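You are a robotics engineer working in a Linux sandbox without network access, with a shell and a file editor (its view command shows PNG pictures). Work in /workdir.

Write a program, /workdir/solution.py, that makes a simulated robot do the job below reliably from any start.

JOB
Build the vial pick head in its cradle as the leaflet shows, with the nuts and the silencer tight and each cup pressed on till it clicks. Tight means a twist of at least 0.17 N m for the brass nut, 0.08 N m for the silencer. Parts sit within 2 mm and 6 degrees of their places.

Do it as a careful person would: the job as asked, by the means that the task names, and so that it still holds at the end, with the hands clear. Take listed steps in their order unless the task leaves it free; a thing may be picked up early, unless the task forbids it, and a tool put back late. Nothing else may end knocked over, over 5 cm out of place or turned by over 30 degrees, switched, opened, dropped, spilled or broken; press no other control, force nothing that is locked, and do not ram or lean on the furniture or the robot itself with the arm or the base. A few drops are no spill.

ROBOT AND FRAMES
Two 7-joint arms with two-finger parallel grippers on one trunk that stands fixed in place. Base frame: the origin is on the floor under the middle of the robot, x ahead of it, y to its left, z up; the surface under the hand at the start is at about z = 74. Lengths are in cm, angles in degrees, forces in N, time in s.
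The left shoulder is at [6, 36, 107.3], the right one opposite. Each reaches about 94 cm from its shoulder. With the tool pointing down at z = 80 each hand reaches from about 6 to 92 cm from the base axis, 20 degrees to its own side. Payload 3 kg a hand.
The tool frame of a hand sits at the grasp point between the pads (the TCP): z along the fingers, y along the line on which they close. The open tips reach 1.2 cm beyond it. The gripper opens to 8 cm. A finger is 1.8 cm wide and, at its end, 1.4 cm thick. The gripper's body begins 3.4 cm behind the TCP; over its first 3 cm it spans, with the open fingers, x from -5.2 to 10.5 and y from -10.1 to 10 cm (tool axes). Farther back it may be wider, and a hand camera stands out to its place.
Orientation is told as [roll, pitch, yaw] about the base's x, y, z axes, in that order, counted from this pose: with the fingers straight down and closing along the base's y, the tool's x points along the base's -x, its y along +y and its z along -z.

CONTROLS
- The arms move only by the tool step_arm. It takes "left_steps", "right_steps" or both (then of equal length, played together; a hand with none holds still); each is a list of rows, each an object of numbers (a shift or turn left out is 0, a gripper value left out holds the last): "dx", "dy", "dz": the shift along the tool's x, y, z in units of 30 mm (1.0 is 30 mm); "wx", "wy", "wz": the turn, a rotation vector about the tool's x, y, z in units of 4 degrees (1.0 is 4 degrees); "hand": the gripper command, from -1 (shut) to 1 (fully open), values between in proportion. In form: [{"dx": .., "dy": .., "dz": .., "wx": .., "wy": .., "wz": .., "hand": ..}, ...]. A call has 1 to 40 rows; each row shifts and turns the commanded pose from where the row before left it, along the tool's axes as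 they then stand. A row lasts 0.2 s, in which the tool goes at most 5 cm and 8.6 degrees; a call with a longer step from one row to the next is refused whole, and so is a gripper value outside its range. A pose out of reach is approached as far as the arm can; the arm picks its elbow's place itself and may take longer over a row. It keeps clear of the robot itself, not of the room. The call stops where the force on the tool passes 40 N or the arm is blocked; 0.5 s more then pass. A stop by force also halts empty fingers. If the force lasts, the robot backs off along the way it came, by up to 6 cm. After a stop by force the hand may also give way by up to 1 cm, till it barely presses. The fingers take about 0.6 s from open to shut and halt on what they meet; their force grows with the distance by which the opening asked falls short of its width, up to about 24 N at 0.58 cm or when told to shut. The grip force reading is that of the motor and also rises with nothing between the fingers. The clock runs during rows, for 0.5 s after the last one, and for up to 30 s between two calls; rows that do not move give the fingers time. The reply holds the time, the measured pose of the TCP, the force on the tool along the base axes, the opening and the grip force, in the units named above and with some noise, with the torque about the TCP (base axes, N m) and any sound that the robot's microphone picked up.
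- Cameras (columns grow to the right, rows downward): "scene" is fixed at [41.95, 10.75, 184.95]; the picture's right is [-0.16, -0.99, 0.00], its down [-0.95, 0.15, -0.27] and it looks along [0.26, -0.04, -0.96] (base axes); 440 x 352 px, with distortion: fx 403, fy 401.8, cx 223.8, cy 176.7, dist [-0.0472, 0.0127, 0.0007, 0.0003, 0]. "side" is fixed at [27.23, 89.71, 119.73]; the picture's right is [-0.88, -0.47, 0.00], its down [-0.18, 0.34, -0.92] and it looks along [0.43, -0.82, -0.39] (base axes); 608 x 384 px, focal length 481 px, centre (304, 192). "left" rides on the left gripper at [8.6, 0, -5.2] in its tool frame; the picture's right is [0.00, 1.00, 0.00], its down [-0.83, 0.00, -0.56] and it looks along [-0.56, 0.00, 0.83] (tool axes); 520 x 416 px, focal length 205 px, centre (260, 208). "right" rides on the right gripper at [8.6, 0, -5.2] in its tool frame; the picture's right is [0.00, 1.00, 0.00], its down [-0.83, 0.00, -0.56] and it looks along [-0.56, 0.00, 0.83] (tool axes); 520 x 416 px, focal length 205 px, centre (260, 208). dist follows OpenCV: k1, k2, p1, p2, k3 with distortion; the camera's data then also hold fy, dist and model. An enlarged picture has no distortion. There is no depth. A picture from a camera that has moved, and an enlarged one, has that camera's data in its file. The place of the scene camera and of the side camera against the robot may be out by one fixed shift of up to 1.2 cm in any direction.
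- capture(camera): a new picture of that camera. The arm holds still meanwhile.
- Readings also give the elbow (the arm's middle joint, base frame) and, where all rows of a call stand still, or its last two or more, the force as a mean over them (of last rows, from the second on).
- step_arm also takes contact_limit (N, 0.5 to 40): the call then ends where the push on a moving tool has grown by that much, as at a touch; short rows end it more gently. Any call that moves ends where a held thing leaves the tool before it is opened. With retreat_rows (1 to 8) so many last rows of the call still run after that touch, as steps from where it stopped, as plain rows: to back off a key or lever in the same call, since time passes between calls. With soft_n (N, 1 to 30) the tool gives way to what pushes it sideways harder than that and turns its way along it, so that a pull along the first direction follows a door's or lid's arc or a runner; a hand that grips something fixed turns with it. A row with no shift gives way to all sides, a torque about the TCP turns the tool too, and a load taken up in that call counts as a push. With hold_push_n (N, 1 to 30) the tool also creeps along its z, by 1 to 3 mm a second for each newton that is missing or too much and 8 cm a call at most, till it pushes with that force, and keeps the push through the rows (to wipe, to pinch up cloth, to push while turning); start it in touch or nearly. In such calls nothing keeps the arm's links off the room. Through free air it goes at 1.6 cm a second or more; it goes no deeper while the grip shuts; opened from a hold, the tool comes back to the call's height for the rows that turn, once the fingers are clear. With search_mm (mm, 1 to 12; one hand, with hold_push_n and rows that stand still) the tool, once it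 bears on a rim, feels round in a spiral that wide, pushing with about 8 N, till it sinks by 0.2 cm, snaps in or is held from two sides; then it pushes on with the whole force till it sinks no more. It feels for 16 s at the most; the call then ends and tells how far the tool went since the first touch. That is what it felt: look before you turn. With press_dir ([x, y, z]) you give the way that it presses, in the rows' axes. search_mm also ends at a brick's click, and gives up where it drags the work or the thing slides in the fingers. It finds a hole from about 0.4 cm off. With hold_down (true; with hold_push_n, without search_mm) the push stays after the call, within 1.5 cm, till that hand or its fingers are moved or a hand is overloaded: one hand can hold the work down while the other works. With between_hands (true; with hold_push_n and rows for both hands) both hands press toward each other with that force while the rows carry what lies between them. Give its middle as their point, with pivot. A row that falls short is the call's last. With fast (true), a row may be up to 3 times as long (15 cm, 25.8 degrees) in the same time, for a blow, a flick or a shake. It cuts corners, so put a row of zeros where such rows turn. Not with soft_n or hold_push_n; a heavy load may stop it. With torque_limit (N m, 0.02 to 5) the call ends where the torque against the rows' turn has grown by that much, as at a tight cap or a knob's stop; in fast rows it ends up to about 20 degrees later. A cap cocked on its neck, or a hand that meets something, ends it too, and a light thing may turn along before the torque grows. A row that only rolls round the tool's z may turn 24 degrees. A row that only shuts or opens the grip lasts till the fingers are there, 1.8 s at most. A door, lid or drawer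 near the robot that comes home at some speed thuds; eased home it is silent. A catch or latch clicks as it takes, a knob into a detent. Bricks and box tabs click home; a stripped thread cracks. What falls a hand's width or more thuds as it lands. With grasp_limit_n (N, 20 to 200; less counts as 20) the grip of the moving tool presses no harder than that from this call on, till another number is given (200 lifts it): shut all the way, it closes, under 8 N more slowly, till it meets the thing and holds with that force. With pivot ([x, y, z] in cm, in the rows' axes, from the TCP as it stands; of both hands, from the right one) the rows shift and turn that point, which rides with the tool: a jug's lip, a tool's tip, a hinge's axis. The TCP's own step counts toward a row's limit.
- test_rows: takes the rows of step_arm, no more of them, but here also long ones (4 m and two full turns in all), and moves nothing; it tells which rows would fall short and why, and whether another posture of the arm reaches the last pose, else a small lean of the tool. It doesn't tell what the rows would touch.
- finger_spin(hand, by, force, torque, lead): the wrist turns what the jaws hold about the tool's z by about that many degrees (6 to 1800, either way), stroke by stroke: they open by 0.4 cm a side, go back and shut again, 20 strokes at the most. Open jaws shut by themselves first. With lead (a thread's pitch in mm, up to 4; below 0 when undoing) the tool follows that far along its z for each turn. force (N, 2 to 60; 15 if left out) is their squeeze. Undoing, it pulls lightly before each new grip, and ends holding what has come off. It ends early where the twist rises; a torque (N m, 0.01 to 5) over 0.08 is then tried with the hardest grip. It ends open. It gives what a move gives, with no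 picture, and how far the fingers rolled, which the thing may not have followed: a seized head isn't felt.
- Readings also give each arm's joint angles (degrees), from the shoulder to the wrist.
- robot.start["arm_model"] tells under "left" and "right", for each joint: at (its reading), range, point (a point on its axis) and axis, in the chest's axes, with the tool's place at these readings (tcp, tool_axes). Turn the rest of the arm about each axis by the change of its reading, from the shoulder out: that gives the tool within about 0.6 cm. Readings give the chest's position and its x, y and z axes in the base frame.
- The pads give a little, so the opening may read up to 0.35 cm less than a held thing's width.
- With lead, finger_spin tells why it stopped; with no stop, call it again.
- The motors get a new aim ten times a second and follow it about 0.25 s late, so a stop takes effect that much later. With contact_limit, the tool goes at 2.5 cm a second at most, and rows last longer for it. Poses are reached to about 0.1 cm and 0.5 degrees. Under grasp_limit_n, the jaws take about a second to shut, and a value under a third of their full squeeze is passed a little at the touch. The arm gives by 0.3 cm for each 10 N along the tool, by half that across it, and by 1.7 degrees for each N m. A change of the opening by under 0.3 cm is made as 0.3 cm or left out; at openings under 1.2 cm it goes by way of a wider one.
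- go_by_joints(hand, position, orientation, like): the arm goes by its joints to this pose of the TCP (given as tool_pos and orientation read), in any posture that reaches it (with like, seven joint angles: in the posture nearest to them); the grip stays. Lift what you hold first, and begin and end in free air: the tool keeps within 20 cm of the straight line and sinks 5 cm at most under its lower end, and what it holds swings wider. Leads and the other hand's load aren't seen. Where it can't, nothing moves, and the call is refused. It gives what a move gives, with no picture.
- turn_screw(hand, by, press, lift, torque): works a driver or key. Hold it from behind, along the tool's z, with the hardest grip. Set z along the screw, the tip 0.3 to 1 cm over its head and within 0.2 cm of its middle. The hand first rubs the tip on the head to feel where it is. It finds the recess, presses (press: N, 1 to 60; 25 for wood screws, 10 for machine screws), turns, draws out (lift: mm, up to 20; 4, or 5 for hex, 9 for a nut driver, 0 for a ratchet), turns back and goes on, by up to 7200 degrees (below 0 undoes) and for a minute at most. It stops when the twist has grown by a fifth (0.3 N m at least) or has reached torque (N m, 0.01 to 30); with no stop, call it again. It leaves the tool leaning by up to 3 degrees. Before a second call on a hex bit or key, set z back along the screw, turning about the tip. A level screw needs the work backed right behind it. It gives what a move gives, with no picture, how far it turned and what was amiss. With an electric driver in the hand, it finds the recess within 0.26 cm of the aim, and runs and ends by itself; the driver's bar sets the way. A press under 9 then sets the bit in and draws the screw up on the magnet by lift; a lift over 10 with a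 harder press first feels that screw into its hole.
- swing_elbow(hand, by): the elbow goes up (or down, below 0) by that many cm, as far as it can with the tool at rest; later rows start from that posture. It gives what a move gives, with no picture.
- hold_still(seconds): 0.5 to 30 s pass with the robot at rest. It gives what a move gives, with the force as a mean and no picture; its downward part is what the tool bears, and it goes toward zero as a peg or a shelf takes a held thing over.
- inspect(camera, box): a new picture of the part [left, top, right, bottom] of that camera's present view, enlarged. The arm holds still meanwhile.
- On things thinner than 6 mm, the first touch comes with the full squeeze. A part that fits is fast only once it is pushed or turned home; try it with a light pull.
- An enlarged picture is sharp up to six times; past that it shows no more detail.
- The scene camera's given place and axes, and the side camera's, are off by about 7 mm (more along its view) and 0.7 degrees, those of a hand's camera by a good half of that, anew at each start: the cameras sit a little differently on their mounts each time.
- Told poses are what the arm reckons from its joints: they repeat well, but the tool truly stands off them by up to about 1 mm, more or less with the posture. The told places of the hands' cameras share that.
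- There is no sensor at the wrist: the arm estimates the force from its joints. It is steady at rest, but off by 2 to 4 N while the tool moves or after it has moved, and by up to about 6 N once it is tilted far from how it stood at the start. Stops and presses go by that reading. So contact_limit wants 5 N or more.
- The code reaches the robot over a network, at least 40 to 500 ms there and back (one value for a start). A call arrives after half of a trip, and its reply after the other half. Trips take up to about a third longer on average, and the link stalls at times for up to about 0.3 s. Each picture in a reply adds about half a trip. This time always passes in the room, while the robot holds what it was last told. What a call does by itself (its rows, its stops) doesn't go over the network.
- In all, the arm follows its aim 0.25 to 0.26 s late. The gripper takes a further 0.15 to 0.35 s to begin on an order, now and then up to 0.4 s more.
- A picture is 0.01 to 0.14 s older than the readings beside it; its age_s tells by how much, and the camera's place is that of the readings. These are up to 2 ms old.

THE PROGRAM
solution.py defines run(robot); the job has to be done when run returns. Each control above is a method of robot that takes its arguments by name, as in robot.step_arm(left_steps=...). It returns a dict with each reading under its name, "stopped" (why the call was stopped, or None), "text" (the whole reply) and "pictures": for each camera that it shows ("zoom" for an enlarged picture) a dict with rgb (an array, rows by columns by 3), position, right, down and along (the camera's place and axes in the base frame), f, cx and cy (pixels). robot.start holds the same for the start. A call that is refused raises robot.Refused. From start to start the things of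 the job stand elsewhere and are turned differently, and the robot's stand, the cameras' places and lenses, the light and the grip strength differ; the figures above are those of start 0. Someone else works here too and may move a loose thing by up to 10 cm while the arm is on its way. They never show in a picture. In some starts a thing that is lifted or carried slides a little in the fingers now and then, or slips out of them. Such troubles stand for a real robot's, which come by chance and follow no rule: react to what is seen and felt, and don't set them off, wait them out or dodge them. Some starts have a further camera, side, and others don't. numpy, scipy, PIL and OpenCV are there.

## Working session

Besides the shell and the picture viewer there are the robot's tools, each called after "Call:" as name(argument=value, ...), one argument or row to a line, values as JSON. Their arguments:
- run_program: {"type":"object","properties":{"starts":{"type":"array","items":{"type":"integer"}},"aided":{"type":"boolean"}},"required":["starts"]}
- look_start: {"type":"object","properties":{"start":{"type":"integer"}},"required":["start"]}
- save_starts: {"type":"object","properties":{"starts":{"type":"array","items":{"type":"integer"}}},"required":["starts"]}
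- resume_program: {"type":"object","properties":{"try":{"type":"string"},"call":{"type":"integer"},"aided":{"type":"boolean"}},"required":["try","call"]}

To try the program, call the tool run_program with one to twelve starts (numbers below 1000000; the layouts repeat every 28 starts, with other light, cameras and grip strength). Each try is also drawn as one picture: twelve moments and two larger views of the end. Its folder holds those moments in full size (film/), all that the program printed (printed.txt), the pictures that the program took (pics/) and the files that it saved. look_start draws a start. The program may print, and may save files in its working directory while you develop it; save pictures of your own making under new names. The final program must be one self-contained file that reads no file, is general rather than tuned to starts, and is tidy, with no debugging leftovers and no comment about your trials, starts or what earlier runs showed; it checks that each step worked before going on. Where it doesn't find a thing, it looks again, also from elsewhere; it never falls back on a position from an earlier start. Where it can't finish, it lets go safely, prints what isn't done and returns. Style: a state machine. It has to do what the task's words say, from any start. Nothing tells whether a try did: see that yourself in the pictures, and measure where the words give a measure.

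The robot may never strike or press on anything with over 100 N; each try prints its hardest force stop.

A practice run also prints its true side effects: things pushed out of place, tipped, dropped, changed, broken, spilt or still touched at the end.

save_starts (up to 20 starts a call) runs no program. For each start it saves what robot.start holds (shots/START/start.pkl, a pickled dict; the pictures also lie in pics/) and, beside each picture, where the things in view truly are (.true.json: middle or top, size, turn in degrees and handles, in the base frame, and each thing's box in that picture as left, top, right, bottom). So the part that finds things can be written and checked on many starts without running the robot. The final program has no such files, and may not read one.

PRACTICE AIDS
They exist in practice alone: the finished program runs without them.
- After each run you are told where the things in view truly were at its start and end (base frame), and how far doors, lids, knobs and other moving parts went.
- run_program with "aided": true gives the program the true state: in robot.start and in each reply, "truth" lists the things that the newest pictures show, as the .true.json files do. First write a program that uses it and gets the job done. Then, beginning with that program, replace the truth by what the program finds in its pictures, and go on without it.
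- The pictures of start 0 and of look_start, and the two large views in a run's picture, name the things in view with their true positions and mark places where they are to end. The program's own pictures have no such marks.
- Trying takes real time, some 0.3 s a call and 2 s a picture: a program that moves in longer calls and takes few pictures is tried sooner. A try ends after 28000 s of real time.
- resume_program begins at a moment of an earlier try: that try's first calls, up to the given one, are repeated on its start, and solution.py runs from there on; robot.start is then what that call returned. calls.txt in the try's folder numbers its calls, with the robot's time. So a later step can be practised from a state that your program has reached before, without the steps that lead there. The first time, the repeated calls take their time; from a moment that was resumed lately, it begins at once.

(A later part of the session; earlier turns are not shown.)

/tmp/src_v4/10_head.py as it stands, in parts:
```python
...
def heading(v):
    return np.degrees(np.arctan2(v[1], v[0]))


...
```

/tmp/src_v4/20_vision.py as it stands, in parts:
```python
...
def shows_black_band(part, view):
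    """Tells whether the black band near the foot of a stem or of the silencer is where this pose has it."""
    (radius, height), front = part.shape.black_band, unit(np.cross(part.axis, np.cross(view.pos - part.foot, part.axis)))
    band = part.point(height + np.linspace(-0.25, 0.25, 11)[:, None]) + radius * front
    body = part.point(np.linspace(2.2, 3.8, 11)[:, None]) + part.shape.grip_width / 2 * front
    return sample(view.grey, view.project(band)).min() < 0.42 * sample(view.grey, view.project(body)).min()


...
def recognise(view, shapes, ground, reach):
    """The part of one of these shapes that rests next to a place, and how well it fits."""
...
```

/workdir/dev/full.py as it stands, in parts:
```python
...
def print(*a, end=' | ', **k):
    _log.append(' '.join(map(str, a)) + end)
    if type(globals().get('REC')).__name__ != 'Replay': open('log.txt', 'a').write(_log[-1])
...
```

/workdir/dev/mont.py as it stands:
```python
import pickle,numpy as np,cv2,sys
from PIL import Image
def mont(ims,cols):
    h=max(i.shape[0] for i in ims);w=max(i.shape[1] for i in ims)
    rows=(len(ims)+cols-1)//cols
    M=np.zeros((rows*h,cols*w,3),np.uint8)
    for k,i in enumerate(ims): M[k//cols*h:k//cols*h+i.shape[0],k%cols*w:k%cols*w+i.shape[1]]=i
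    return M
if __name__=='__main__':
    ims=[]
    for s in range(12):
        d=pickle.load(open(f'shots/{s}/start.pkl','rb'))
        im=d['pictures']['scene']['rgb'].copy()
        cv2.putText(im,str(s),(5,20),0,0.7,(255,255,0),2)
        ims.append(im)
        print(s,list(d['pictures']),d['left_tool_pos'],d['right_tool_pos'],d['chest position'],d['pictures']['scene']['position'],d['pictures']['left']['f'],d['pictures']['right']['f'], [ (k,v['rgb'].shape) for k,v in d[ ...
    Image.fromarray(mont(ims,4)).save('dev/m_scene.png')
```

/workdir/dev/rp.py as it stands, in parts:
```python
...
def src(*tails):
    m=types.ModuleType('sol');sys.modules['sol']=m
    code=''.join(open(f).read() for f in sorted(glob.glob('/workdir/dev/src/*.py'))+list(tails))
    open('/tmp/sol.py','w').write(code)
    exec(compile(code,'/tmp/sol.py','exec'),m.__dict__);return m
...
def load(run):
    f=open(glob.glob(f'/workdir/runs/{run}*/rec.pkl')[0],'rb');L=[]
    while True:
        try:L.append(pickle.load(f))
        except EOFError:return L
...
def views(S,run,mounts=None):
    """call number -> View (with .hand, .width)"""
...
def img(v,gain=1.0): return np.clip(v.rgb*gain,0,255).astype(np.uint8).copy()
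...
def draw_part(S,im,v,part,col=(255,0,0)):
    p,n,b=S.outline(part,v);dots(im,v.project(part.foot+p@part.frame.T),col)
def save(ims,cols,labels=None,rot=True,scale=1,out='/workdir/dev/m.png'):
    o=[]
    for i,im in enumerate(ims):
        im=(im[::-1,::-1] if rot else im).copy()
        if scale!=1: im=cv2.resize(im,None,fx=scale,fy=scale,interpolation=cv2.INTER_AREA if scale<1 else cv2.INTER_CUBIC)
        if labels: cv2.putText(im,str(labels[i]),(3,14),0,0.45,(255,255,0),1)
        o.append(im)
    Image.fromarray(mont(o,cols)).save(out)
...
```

```bash
cd /workdir; cat runs/026_start7/log.txt | cut -c1-900
```

```text
[0 1126s survey] note nut [61.98 13.92 75.11] 0 -95 0.98 | 
[4 1134s gather] 
[4 1134s fetch] pick stem 0 0.87 | [11 1150s insert] hold [-0.01 -0.01  0.04] 0.3 0.89 | mouth [-0.03 -0.02  0.  ] | short 0.01 | [18 1165s confirm] confirm stem 5.0 [-0.   -0.02 -0.01] 0.91 | 
[19 1165s fetch] pick stem 0 0.73 | [25 1176s insert] hold [-0.01 -0.01  0.02] 0.2 0.9 | mouth [-0.03 -0.01  0.  ] | short 0.0 | [32 1192s confirm] confirm stem 2.5 [-0.03 -0.02  0.02] 0.88 | 
[33 1192s fetch] pick stem 0 0.88 | [39 1204s insert] hold [-0.01 -0.01  0.01] 0.4 0.9 | mouth [-0.03  0.03  0.  ] | short 0.02 | [47 1220s confirm] confirm stem 0.0 [ 0.   -0.02 -0.01] 0.89 | 
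[48 1220s fetch] pick stem 0 0.84 | [54 1233s insert] hold [-0.01 -0.01  0.02] 0.1 0.85 | mouth [-0.03  0.01  0.  ] | short 1.21 | short 0.03 | [63 1252s confirm] confirm stem -2.5 [-0.03 -0.   -0.04] 0.89 | 
[64 1252s fetch] [68 1266s survey] note stem [66.62 26.4  74.86] 96 63 0.44 | note stem [50.01 45.53 74.86] 96 6 0.36 | note stem [51.51 38.6  74.86] 96 65 0.33 | note stem [52.38 37.31 76.77] 0 -153 0.3 | note stem [75.01 24.84 76.77] 0 79 0.39 | note stem [51.77  4.16 74.87] 97 -39 0.31 | note stem [74.64 20.12 74.85] 95 176 0.35 | note stem [60.7  28.14 74.87] 97 20 0.27 | note stem [72.72 -3.56 74.87] 96 92 0.51 | note stem [69.91  5.66 74.87] 97 -40 0.55 | note stem [81.65 -3.7  75.24] 96 -102 0.49 | note stem [70.03  5.35 74.86] 96 -43 0.52 | note stem [74.19 -0.68 74.87] 97 -161 0.42 | note stem [72.78 -4.27 76.77] 0 113 0.37 | note stem [ 93.08 -18.32  74.85] 96 79 0.64 | 
[90 1332s gather] 
[90 1332s fetch] fetch: the stem cannot be reached | [90 1332s recover] [90 1332s survey] note stem [74.95 -3.66 74.89] 97 -102 0.45 | note stem [79.39 -7.92 76.77] 0 -42 0.45 | note stem [ 95.85 -13.97  74.9 ] 98 -151 0.42 | note stem [95.39 -4.32 74.85] 96 56 0.41 | note stem [ 96.19 -10.58  74.91] 98 -162 0.44 | note stem [96.09  1.58 74.9 ] 98 -139 0.42 | note stem [ 59.08 -21.11  74.87] 97 -90 0.5 | note stem [74.16 -5.56 74.85] 96 -7 0.46 | note stem [67.01  3.46 74.84] 96 90 0.63 | 
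[103 1438s gather] 
[103 1438s fetch] fetch: the stem cannot be reached | [103 1438s recover] [103 1438s survey] note stem [49.05 20.25 74.88] 97 140 0.37 | note stem [ 54.88 -17.93  74.86] 96 -10 0.33 | note stem [75.21 -4.18 76.78] 0 -58 0.31 | note stem [ 49.6  -14.15  74.88] 97 -113 0.37 | note stem [69.55  6.35 74.87] 97 -16 0.49 | note stem [68.72  2.03 74.85] 96 8 0.4 | note stem [68.65  1.56 74.83] 94 -21 0.39 | note stem [74.39 21.79 74.86] 96 155 0.41 | note stem [ 57.7  -20.78  74.83] 96 -142 0.53 | note stem [72.69 -3.48 74.85] 95 95 0.55 | note stem [71.54  4.87 76.77] 0 162 0.36 | note stem [69.89  5.87 74.86] 96 -39 0.49 | note stem [70.13  5.25 74.85] 96 -54 0.53 | note stem [81.82 -3.12 75.26] 97 -115 0.57 | note stem [ 93.34 -11.37  74.85] 96 68 0.6 | 
[124 1536s gather] 
[124 1536s fetch] fetch: the stem cannot be reached | [124 1536s recover] [124 1536s survey] note stem [73.31 -3.82 75.28] 99 77 0.51 | note stem [79.35 -6.67 76.77] 0 -36 0.46 | note stem [93.97 -4.92 74.85] 96 77 0.59 | note stem [ 95.31 -12.38  74.89] 98 30 0.45 | note stem [ 93.33 -17.75  74.86] 96 76 0.56 | note stem [ 95.92 -19.47  74.87] 97 -176 0.51 | note stem [96.21 -5.19 74.88] 97 -164 0.52 | note stem [96.23  1.65 74.91] 98 -141 0.47 | note stem [ 59.92 -20.97  74.85] 97 -52 0.53 | note stem [72.7  -3.59 74.88] 97 94 0.59 | note stem [69.93  5.74 74.84] 95 -41 0.57 | note stem [69.86  6.04 74.88] 97 -30 0.53 | note stem [68.76  2.77 74.86] 96 7 0.41 | note stem [81.79 -3.17 75.25] 96 -115 0.52 | note stem [ 93.18 -14.07  74.87] 97 -71 0.55 | note stem [93.67 -6.04 74.85] 95 70 0.59 | note spacer [66.64  2.12 74.97] 0 -161 1.0 | note stem [66.24 26.83 74.85] 96 62 0.74 | 
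[151 1724s gather] 
[151 1724s fetch] [155 1747s survey] note stem [66.77 27.4  74.87] 97 57 0.5 | note stem [52.41 44.85 76.77] 0 46 0.16 | note stem [51.56 38.82 74.87] 97 28 0.35 | note stem [49.42 39.43 74.87] 97 125 0.4 | note stem [51.    4.69 74.86] 96 -88 0.33 | note stem [74.91 25.03 76.77] 0 47 0.29 | note stem [61.32 24.47 74.9 ] 97 134 0.29 | note stem [60.13 37.9  76.39] 94 -125 0.33 | note stem [ 58.5  -21.37  74.84] 95 -103 0.53 | note stem [72.48 -3.65 74.87] 97 105 0.51 | note stem [69.95  5.74 74.86] 95 -41 0.52 | note stem [81.   -3.6  75.29] 98 -89 0.53 | note stem [70.19  5.51 74.84] 95 -41 0.51 | note stem [94.    1.5  74.84] 95 69 0.55 | note stem [93.49 -8.62 74.85] 96 68 0.59 | note stem [ 93.19 -18.44  74.86] 97 85 0.58 | note spacer [66.68  2.07 74.97] 0 -156 1.0 | note stem [66.3  27.3  74.84] 96 60 0.77 | 
[185 1891s gather] 
[185 1891s fetch] [189 1915s survey] note stem [66.85 27.98 74.85] 96 57 0.5 | note stem [49.65 47.41 74.86] 96 100 0.24 | note stem [54.04 41.74 74.85] 96 -11 0.34 | note stem [51.59 39.18 74.87] 97 28 0.33 | note stem [74.91 25.11 76.77] 0 -59 0.32 | note stem [51.04  5.06 74.86] 96 -90 0.34 | note stem [72.65 22.12 74.87] 96 -84 0.29 | note stem [74.01 11.52 74.86] 96 -142 0.36 | note stem [ 59.76 -18.13  74.86] 96 68 0.45 | note stem [72.41 -3.55 74.86] 96 90 0.5 | note stem [69.89  5.6  74.85] 95 -42 0.48 | note stem [74.53 -1.45 74.89] 97 173 0.45 | note stem [70.11  5.44 74.84] 95 -41 0.5 | note stem [80.87 -4.04 75.23] 96 55 0.55 | note stem [96.3  -5.22 74.86] 96 -172 0.52 | note stem [94.04  4.73 74.88] 97 -73 0.61 | 
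[212 1983s gather] 
[212 1983s fetch] fetch: the stem cannot be reached | [212 1983s recover] [212 1983s survey] note stem [97.97 12.96 76.78] 0 -37 0.21 | note stem [97.34  6.25 74.88] 97 177 0.39 | note stem [95.76 -5.84 74.86] 96 -43 0.43 | note stem [98.28 14.28 76.77] 0 97 0.34 | note stem [94.33  1.9  74.86] 96 -79 0.46 | note stem [96.25 -7.96 74.84] 95 162 0.44 | note stem [ 95.84 -10.19  74.89] 97 -148 0.38 | note stem [97.86 18.04 76.77] 0 22 0.3 | note stem [ 60.37 -19.39  74.87] 97 19 0.49 | note stem [72.46 -3.08 74.86] 97 103 0.52 | note stem [69.86  5.64 74.85] 96 -44 0.44 | note stem [71.57  4.88 76.77] 0 170 0.37 | note stem [71.96 -4.34 76.76] 0 -166 0.42 | note stem [81.09 -3.65 75.21] 95 -90 0.53 | note stem [93.91 -1.53 74.88] 97 -72 0.63 | 
[233 2107s gather] 
[233 2107s fetch] fetch: the stem cannot be reached | [233 2107s recover] [233 2107s survey] note stem [98.42  9.93 74.9 ] 98 11 0.45 | note stem [96.57  1.33 74.85] 96 -154 0.33 | note stem [96.52 -8.86 74.87] 97 125 0.37 | note stem [96.07 -4.26 74.88] 97 -149 0.3 | note stem [95.51  8.74 74.87] 97 -28 0.39 | note stem [ 96.25 -13.94  74.94] 100 -176 0.36 | note stem [ 93.46 -12.73  74.83] 95 -79 0.49 | note stem [97.72 18.   76.77] 0 152 0.26 | note stem [ 60.27 -19.51  74.88] 97 16 0.52 | note stem [72.67 -3.61 74.86] 96 94 0.51 | note stem [74.49 -1.05 74.91] 98 162 0.43 | note stem [66.77  3.44 74.84] 95 98 0.55 | note stem [80.88 -4.02 75.21] 94 54 0.58 | note stem [93.75 -2.3  74.87] 97 -70 0.6 | 
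[253 2225s gather] 
[253 2225s fetch] fetch: the stem cannot be reached | [253 2225s recover] [253 2225s survey] note stem [94.99  8.89 76.77] 0 86 0.29 | note stem [96.28  0.61 74.89] 98 -152 0.39 | note stem [96.59  1.63 74.88] 97 -154 0.32 | note stem [96.53 -8.87 74.87] 97 125 0.42 | note stem [ 95.51 -12.84  74.82] 94 137 0.34 | note stem [ 95.99 -18.61  74.93] 99 -175 0.33 | note stem [97.51 15.43 76.78] 0 -52 0.33 | note stem [96.53 16.27 74.85] 96 51 0.38 | note stem [ 59.35 -21.16  74.87] 97 -79 0.48 | note stem [72.76 -3.6  74.87] 96 99 0.49 | note stem [69.91  5.82 74.87] 97 -38 0.48 | note stem [70.03  5.54 74.84] 95 -43 0.5 | note stem [81.76 -3.16 75.25] 96 -114 0.55 | note stem [94.01  1.31 74.87] 96 -74 0.59 | note stem [ 93.17 -18.63  74.84] 96 79 0.67 | 
[274 2332s gather] 
[274 2332s fetch] fetch: the stem cannot be reached | [274 2332s recover] [274 2332s survey] note stem [74.89 -5.82 74.88] 97 -15 0.54 | note stem [79.39 -8.   76.77] 0 -42 0.45 | note stem [ 93.62 -19.16  74.85] 96 105 0.52 | note stem [ 95.42 -14.62  74.85] 96 139 0.42 | note stem [94.08 -8.51 74.84] 95 -103 0.5 | note stem [96.39 -6.36 74.89] 97 -164 0.47 | note stem [95.52 -3.26 74.85] 96 53 0.36 | note stem [ 58.07 -21.24  74.83] 95 -115 0.49 | note stem [69.57 -6.84 76.77] 0 -86 0.49 | note stem [80.95 -4.   75.22] 95 54 0.56 | note stem [94.18  5.32 74.87] 97 -71 0.57 | note stem [ 92.96 -18.55  74.85] 96 -81 0.61 | 
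[290 2495s gather] 
[290 2495s fetch] fetch: the stem cannot be reached | [290 2495s recover] [290 2495s survey] note stem [74.43 -4.34 76.77] 0 -43 0.44 | note stem [79.15 -5.71 74.8 ] 94 -163 0.49 | note stem [ 96.   -18.79  74.91] 98 -137 0.42 | note stem [96.09 -5.09 74.9 ] 98 -160 0.48 | note stem [ 95.53 -12.93  74.88] 97 142 0.49 | note stem [95.66 -8.5  74.9 ] 98 -141 0.43 | note stem [94.11 -0.3  74.85] 95 78 0.51 | note stem [94.12  0.76 74.84] 95 78 0.52 | note stem [ 58.77 -19.59  76.77] 0 -25 0.5 | note stem [72.52 -3.53 74.85] 95 87 0.54 | note stem [69.88  5.77 74.87] 96 -39 0.48 | note stem [81.16 -4.05 75.26] 97 66 0.57 | note stem [74.35 -0.2  74.86] 96 -177 0.52 | note stem [70.08  6.02 74.83] 95 -41 0.49 | note stem [ 93.16 -18.67  74.84] 95 80 0.69 | 
[309 2672s gather] 
[309 2672s fetch] fetch: the stem cannot be reached | [309 2672s recover] [309 2672s survey] note stem [74.52 -4.05 74.85] 96 -101 0.46 | note stem [79.03 -5.79 74.84] 96 -164 0.48 | note stem [ 93.28 -18.87  74.86] 96 76 0.53 | note stem [ 96.12 -13.11  74.91] 99 -162 0.42 | note stem [ 95.89 -17.49  74.86] 97 -126 0.44 | note stem [96.45 -6.29 74.9 ] 98 -163 0.47 | note stem [95.42 -4.39 74.84] 95 56 0.4 | note stem [ 59.56 -21.13  74.86] 97 -66 0.49 | note stem [72.58 -3.56 74.87] 97 94 0.55 | note stem [69.88  5.57 74.88] 97 -41 0.55 | note stem [69.83  6.04 74.87] 97 -32 0.51 | note stem [81.13 -4.03 75.25] 97 66 0.57 | note stem [93.98  5.89 74.87] 97 58 0.61 | 
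[326 2859s gather] 
[326 2859s fetch] fetch: the stem cannot be reached | [326 2859s recover] [326 2859s survey] note stem [97.82 13.35 76.77] 0 139 0.29 | note stem [73.59 21.91 75.28] 98 -64 0.41 | note stem [96.04  2.49 74.91] 99 -32 0.37 | note stem [96.8  -8.82 74.87] 97 128 0.39 | note stem [95.51  8.59 74.87] 96 -29 0.39 | note stem [95.66 -5.5  74.85] 95 -42 0.43 | note stem [98.19 14.37 76.77] 0 141 0.36 | note stem [ 96.11 -11.33  74.9 ] 98 174 0.41 | note stem [ 58.06 -21.21  74.83] 96 -127 0.48 | note stem [72.77 -3.62 74.88] 97 99 0.53 | note stem [69.94  5.58 74.87] 96 -42 0.53 | note stem [74.53 -0.8  74.9 ] 98 -148 0.47 | note stem [70.18  5.59 74.85] 95 -46 0.5 | note stem [81.02 -3.67 75.23] 95 -89 0.54 | note stem [ 92.97 -17.62  74.85] 95 -80 0.68 | 
[347 3058s gather] 
[347 3058s fetch] fetch: the stem cannot be reached | [347 3058s recover] [347 3058s survey] note stem [72.64 -4.48 74.86] 96 90 0.6 | note stem [80.97 -3.97 74.87] 97 77 0.53 | note stem [95.79 -5.19 74.89] 98 -140 0.45 | note stem [ 94.88 -19.39  74.87] 97 -41 0.51 | note stem [ 95.6  -11.9   74.87] 96 142 0.45 | note stem [96.23 -6.19 74.93] 99 162 0.48 | note stem [ 95.06 -16.46  74.86] 96 -41 0.5 | note stem [95.7   3.04 74.86] 95 -30 0.42 | note stem [ 58.62 -19.75  76.77] 0 -65 0.58 | note stem [72.49 -3.7  74.86] 96 104 0.49 | note stem [69.74  5.6  74.88] 97 -41 0.45 | note stem [74.15 -0.73 74.86] 96 -161 0.47 | note stem [94.17  6.51 74.84] 95 69 0.65 | 
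[364 3262s gather] 
[364 3262s fetch] fetch: the stem cannot be reached | [364 3262s recover] [364 3262s survey] note stem [72.55 21.71 75.21] 95 -102 0.46 | note stem [94.57  6.13 74.86] 97 -87 0.27 | note stem [96.15 -4.28 74.86] 96 -149 0.33 | note stem [96.69  1.39 74.93] 99 147 0.31 | note stem [95.76 -6.   74.88] 97 -29 0.45 | note stem [98.25 14.44 76.77] 0 137 0.36 | note stem [ 96.38 -11.76  74.93] 99 -174 0.36 | note stem [ 95.92 -15.31  74.89] 97 174 0.42 | note stem [ 59.1  -21.06  74.88] 97 -89 0.51 | note stem [74.6  -5.69 74.87] 97 -17 0.56 | note stem [69.46  7.01 74.88] 97 20 0.55 | note stem [74.43 -0.42 74.82] 94 -161 0.41 | note stem [80.96 -3.96 75.22] 95 54 0.55 | note stem [93.95  0.68 74.84] 95 68 0.55 | note stem [ 92.98 -17.79  74.87] 97 -80 0.62 | 
[385 3403s gather] 
[385 3403s fetch] fetch: the stem cannot be reached | [385 3403s finish] not done: 1 x stem | not done: 1 x keeper plate | not done: 2 x nut | not done: 1 x silencer | not done: 5 x spacer | not done: 5 x cup | 4 of 19 parts are fitted. | calls 386 cpu 1947 {'step_arm': (104, 431), 'capture': (33, 33), 'inspect': (241, 1200), 'hold_still': (8, 9)} | 
```

```bash
cd /workdir/dev; ./cl 026_start7 64-72 200; ./cl 026_start7 149-158 200; python3 rp.py 026_start7 -n 70,71,151,157,158,185 -c 3 -s 1.0
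```

```text
64 inspect {}
65 1260s {L: 24} [66.73, 25.75, 79.06] [0.1, -10.0, -0.1] F [0.8, -0.6, -1.0] w 0.0 31.4 
66 1263s {L: 12, cl: 7} [66.82, 25.71, 77.16] [0.1, -10.0, -0.1] F [0.2, -0.9, -1.0] w 0.0 31.4 stopped in row 11 (left hand): the force on the tool changed 
67 1265s {L: 9} [69.86, 27.6, 76.94] [0.1, -10.0, -0.1] F [0.8, -0.9, -0.6] w 0.0 31.5 
68 1266s {L: 1} [69.88, 27.66, 79.97] [0.1, -10.0, 0.0] F [0.4, 0.2, -1.3] w 0.0 31.2 
69 1269s {L: 10} [57.36, 25.32, 98.07] [0.1, -12.0, 0.3] F [0.3, -1.2, 0.0] w 7.98 0.1 
70 capture {}
71 inspect {}
72 inspect {}
149 inspect {}
150 inspect {}
151 inspect {}
152 1741s {L: 9} [66.54, 26.56, 79.09] [0.0, -10.3, 0.0] F [-0.9, -0.7, -0.1] w 0.0 31.7 
153 1744s {L: 12, cl: 7} [66.42, 26.57, 77.16] [0.0, -10.2, 0.0] F [0.5, -1.3, 0.6] w 0.0 31.9 stopped in row 11 (left hand): the force on the tool changed 
154 1746s {L: 9} [69.53, 28.38, 76.97] [0.0, -10.2, 0.0] F [0.1, -1.1, -1.0] w 0.0 31.7 
155 1747s {L: 1} [69.52, 28.38, 79.99] [0.0, -10.3, 0.0] F [0.2, 0.3, -0.4] w 0.0 31.8 
156 1750s {L: 10} [56.87, 26.3, 98.04] [0.2, -12.2, 0.1] F [0.2, -0.4, -0.7] w 7.98 0.0 
157 capture {}
158 inspect {}
[70, 71, 151, 157, 158, 185]
```

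View /workdir/dev/m.png

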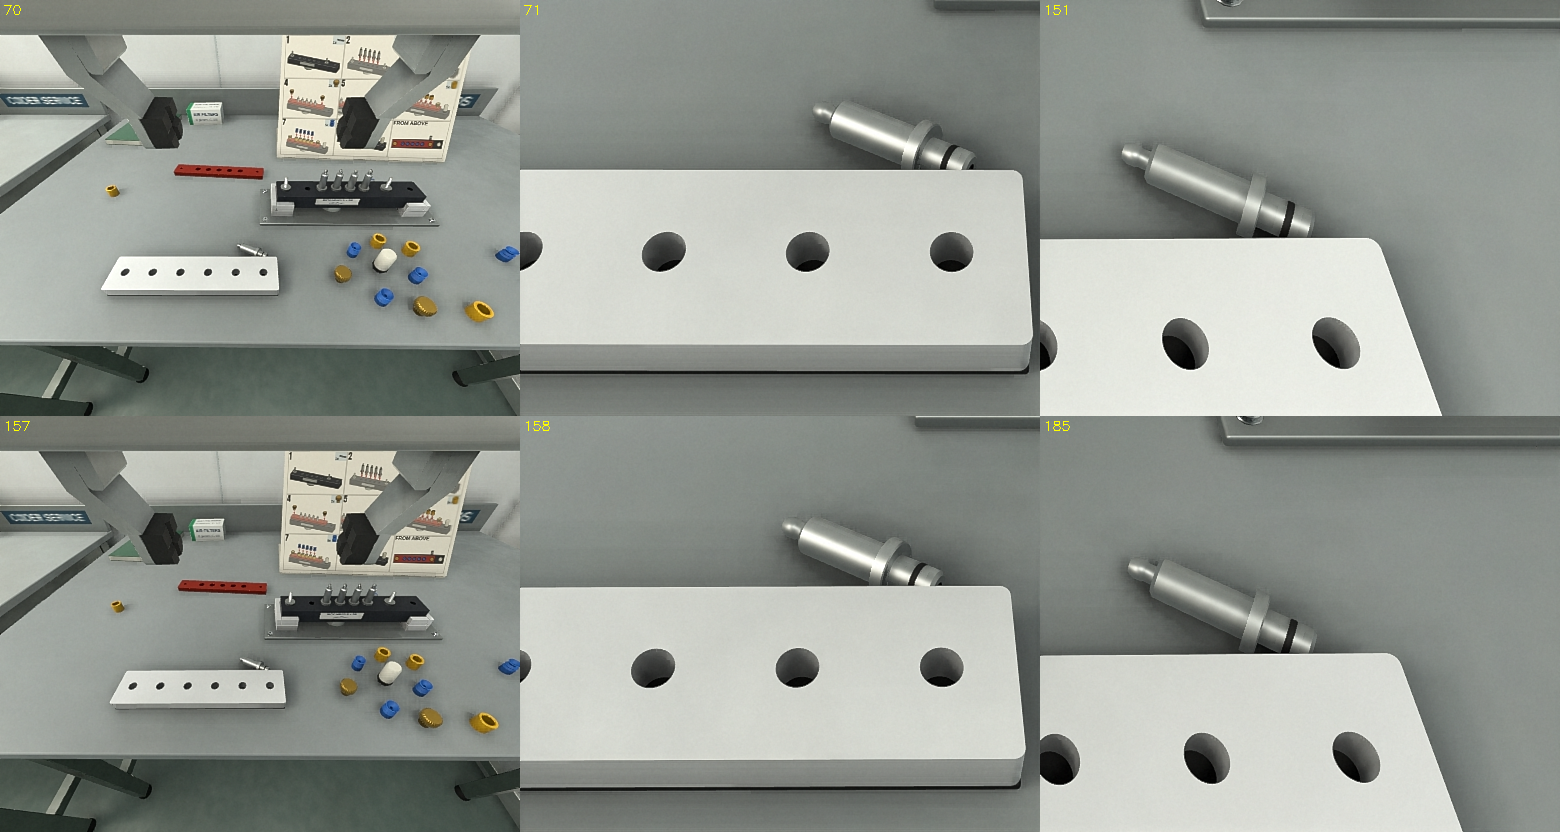

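```bash
cd /workdir/dev; cat rp.py; python3 rp.py 026_start7 -n 72-78,83-90,95-103 -c 6 -s 0.5
```

```text
"""offline helpers: load a recorded run; replay the current source on it"""
import pickle,glob,sys,types,numpy as np,cv2
from PIL import Image
sys.path.insert(0,'/workdir/dev')
from mont import mont
np.set_printoptions(precision=2,suppress=True,linewidth=200)
def src(*tails):
    m=types.ModuleType('sol');sys.modules['sol']=m
    code=''.join(open(f).read() for f in sorted(glob.glob('/workdir/dev/src/*.py'))+list(tails))
    open('/tmp/sol.py','w').write(code)
    exec(compile(code,'/tmp/sol.py','exec'),m.__dict__);return m
def dec(r):
    if not isinstance(r,dict): return r
    r=dict(r);r['pictures']={k:dict(v,rgb=cv2.imdecode(v['rgb'],1)) for k,v in r['pictures'].items()};return r
def load(run):
    f=open(glob.glob(f'/workdir/runs/{run}*/rec.pkl')[0],'rb');L=[]
    while True:
        try:L.append(pickle.load(f))
        except EOFError:return L
class End(BaseException):pass
class Replay:
    replay=True
    class Refused(Exception):pass
    def __init__(s,run,stop=None): s.L=load(run);s.start=dec(s.L[0][2]);s.n=0;s.stop=stop;s.truth=s.start.get('truth')
    def __getattr__(s,name):
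        def f(**kw):
            s.n+=1
            if s.n>=len(s.L) or (s.stop and s.n>s.stop): raise End('end')
            n,k,r=s.L[s.n]
            if n!=name: raise End(f'diverged at {s.n}: {name} vs {n}')
            if isinstance(r,str): raise s.Refused(r)
            if r.get('truth'): s.truth=r['truth']
            return dec(r)
        return f
def views(S,run,mounts=None):
    """call number -> View (with .hand, .width)"""
    L=load(run);out={};last=dict(L[0][2])
    for i,(n,k,r) in enumerate(L):
        if not isinstance(r,dict):continue
        last.update(r)
        if n in('capture','inspect') and k['camera'] in('left','right'):
            h=k['camera'];p=list(dec(r)['pictures'].values())[0]
            v=S.View(p,last[h+'_tool_pos'],(mounts or {}).get(h,np.zeros(6)),last[h+'_gripper_width']);v.hand=h;v.truth=last.get('truth');out[i]=v
    return out
def img(v,gain=1.0): return np.clip(v.rgb*gain,0,255).astype(np.uint8).copy()
def dots(im,px,col=(255,0,0),r=0):
    for u in np.atleast_2d(px):
        if np.isfinite(u).all() and abs(u).max()<5000:
            if r: cv2.circle(im,(int(u[0]),int(u[1])),r,col,1)
            elif 0<=u[0]<im.shape[1] and 0<=u[1]<im.shape[0]: im[int(u[1]),int(u[0])]=col
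def draw_part(S,im,v,part,col=(255,0,0)):
    p,n,b=S.outline(part,v);dots(im,v.project(part.foot+p@part.frame.T),col)
def save(ims,cols,labels=None,rot=True,scale=1,out='/workdir/dev/m.png'):
    o=[]
    for i,im in enumerate(ims):
        im=(im[::-1,::-1] if rot else im).copy()
        if scale!=1: im=cv2.resize(im,None,fx=scale,fy=scale,interpolation=cv2.INTER_AREA if scale<1 else cv2.INTER_CUBIC)
        if labels: cv2.putText(im,str(labels[i]),(3,14),0,0.45,(255,255,0),1)
        o.append(im)
    Image.fromarray(mont(o,cols)).save(out)
if __name__=='__main__':
    import argparse
    a=argparse.ArgumentParser();a.add_argument('run');a.add_argument('-c',type=int,default=3);a.add_argument('-n',default='0-9999');a.add_argument('-s',type=float,default=.8);a.add_argument('-t',action='store_true');a=a.parse_args()
    want=[]
    for t in a.n.split(','):
        x,_,y=t.partition('-');want+=range(int(x),int(y or x)+1)
    L=load(a.run)
    if a.t:
        for i in want:
            if i>=len(L):break
            n,k,r=L[i]
            if isinstance(r,str): print(i,n,'REFUSED',r[:150]);continue
            h='left' if 'left_steps' in k or k.get('hand')=='left' or k.get('camera')=='left' else 'right' if 'right_steps' in k or 'hand' in k or 'camera' in k else h if i and 'h' in dir() else 'left'
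            kk={x:(len(y) if x.endswith('steps') else y) for x,y in k.items() if x not in('box','camera','seconds')}
            if 'time_s' in r and h+'_tool_pos' in r: print(i,'%.0fs'%r['time_s'],n[:6],kk,r[h+'_tool_pos'],r[h+'_orientation'],'F',r[h+'_force'],'w',r[h+'_gripper_width'],r[h+'_grip_force'],(r['stopped'] or '')[:60],*[f'{x}={y}' for x,y in r.items() if not x.startswith(('left','right','chest')) and x not in('stopped','text','time_s','pictures','truth','arm_model')])
            else: print(i,n,kk)
    else:
        ims=[(i,list(dec(L[i][2])['pictures'].values())[0]['rgb']) for i in want if 0<i<len(L) and L[i][0] in('capture','inspect') and isinstance(L[i][2],dict)]
        print([i for i,_ in ims]);save([m for _,m in ims],a.c,[i for i,_ in ims],scale=a.s)
[72, 73, 74, 75, 76, 77, 78, 83, 84, 85, 86, 87, 88, 89, 90, 95, 96, 97, 98, 100, 101, 102, 103]
```

View /workdir/dev/m.png

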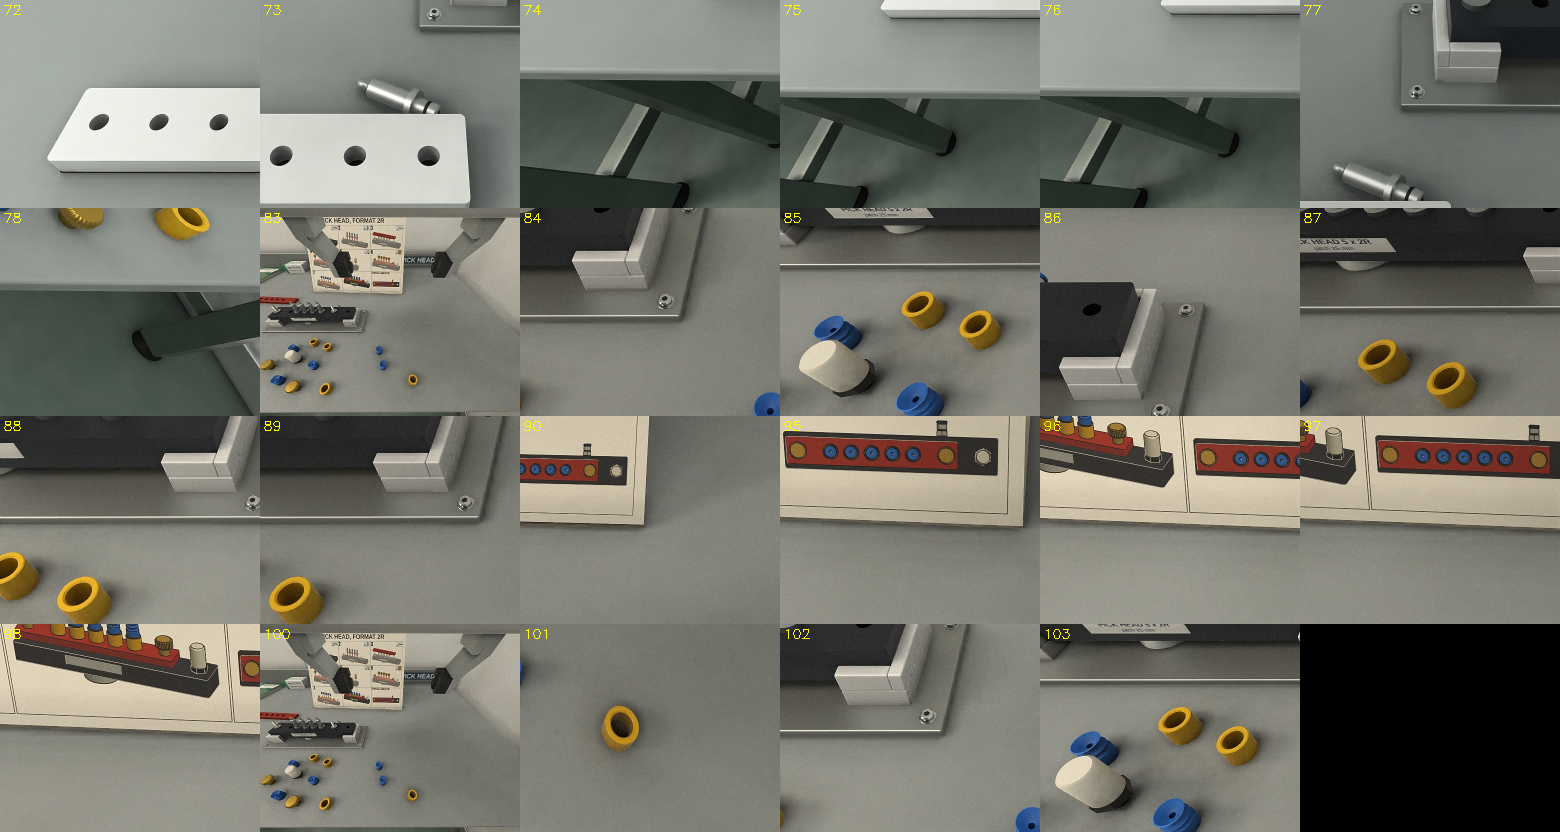

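```bash
cd /workdir/dev; cat > t24.py <<'E'
from rp import *
import pickle,time
S=src()
d=pickle.load(open('/workdir/runs/022_start7/snap_357_fetch.pkl','rb'))
M={h:np.array(d[h]['mount'][1]) for h in('left','right')}
V=views(S,'026_start7',M)
ims=[];lab=[]
for n,c in ((73,(66.6,26.4)),(77,(66.6,26.4)),(151,(66.3,26.8)),(158,(66.3,27.3)),(185,(66.3,27.3))):
    v=V[n]; t=[t for t in v.truth if t['name']=='cup stem' and t['tilt']>50][0]
    g=np.array([*c,74.07])
    p,sh=S.recognise(v,[S.STEM],g,2.2)
    print(n,t['centre'],t['yaw'],p.middle,round(S.heading(p.axis)),round(p.tilt,1),round(sh,2),S.shows_black_band(p,v))
    im=img(v);draw_part(S,im,v,p);ims.append(im);lab.append(n)
save(ims,3,lab)
E
python3 t24.py
```

```text
73 [66.2, 26.8, 74.8] -180.0 [66.62 26.22 74.84] 66 94.7 0.44 True
77 [66.2, 26.8, 74.8] -180.0 [66.56 26.3  74.86] 64 96.0 0.52 True
151 [66.2, 26.8, 74.8] -180.0 [66.24 26.83 74.85] 62 96.4 0.75 True
158 [66.3, 27.3, 74.8] 159.0 [66.65 27.02 74.86] 64 95.9 0.44 True
185 [66.3, 27.3, 74.8] 159.0 [66.3  27.3  74.84] 60 95.9 0.76 True
```

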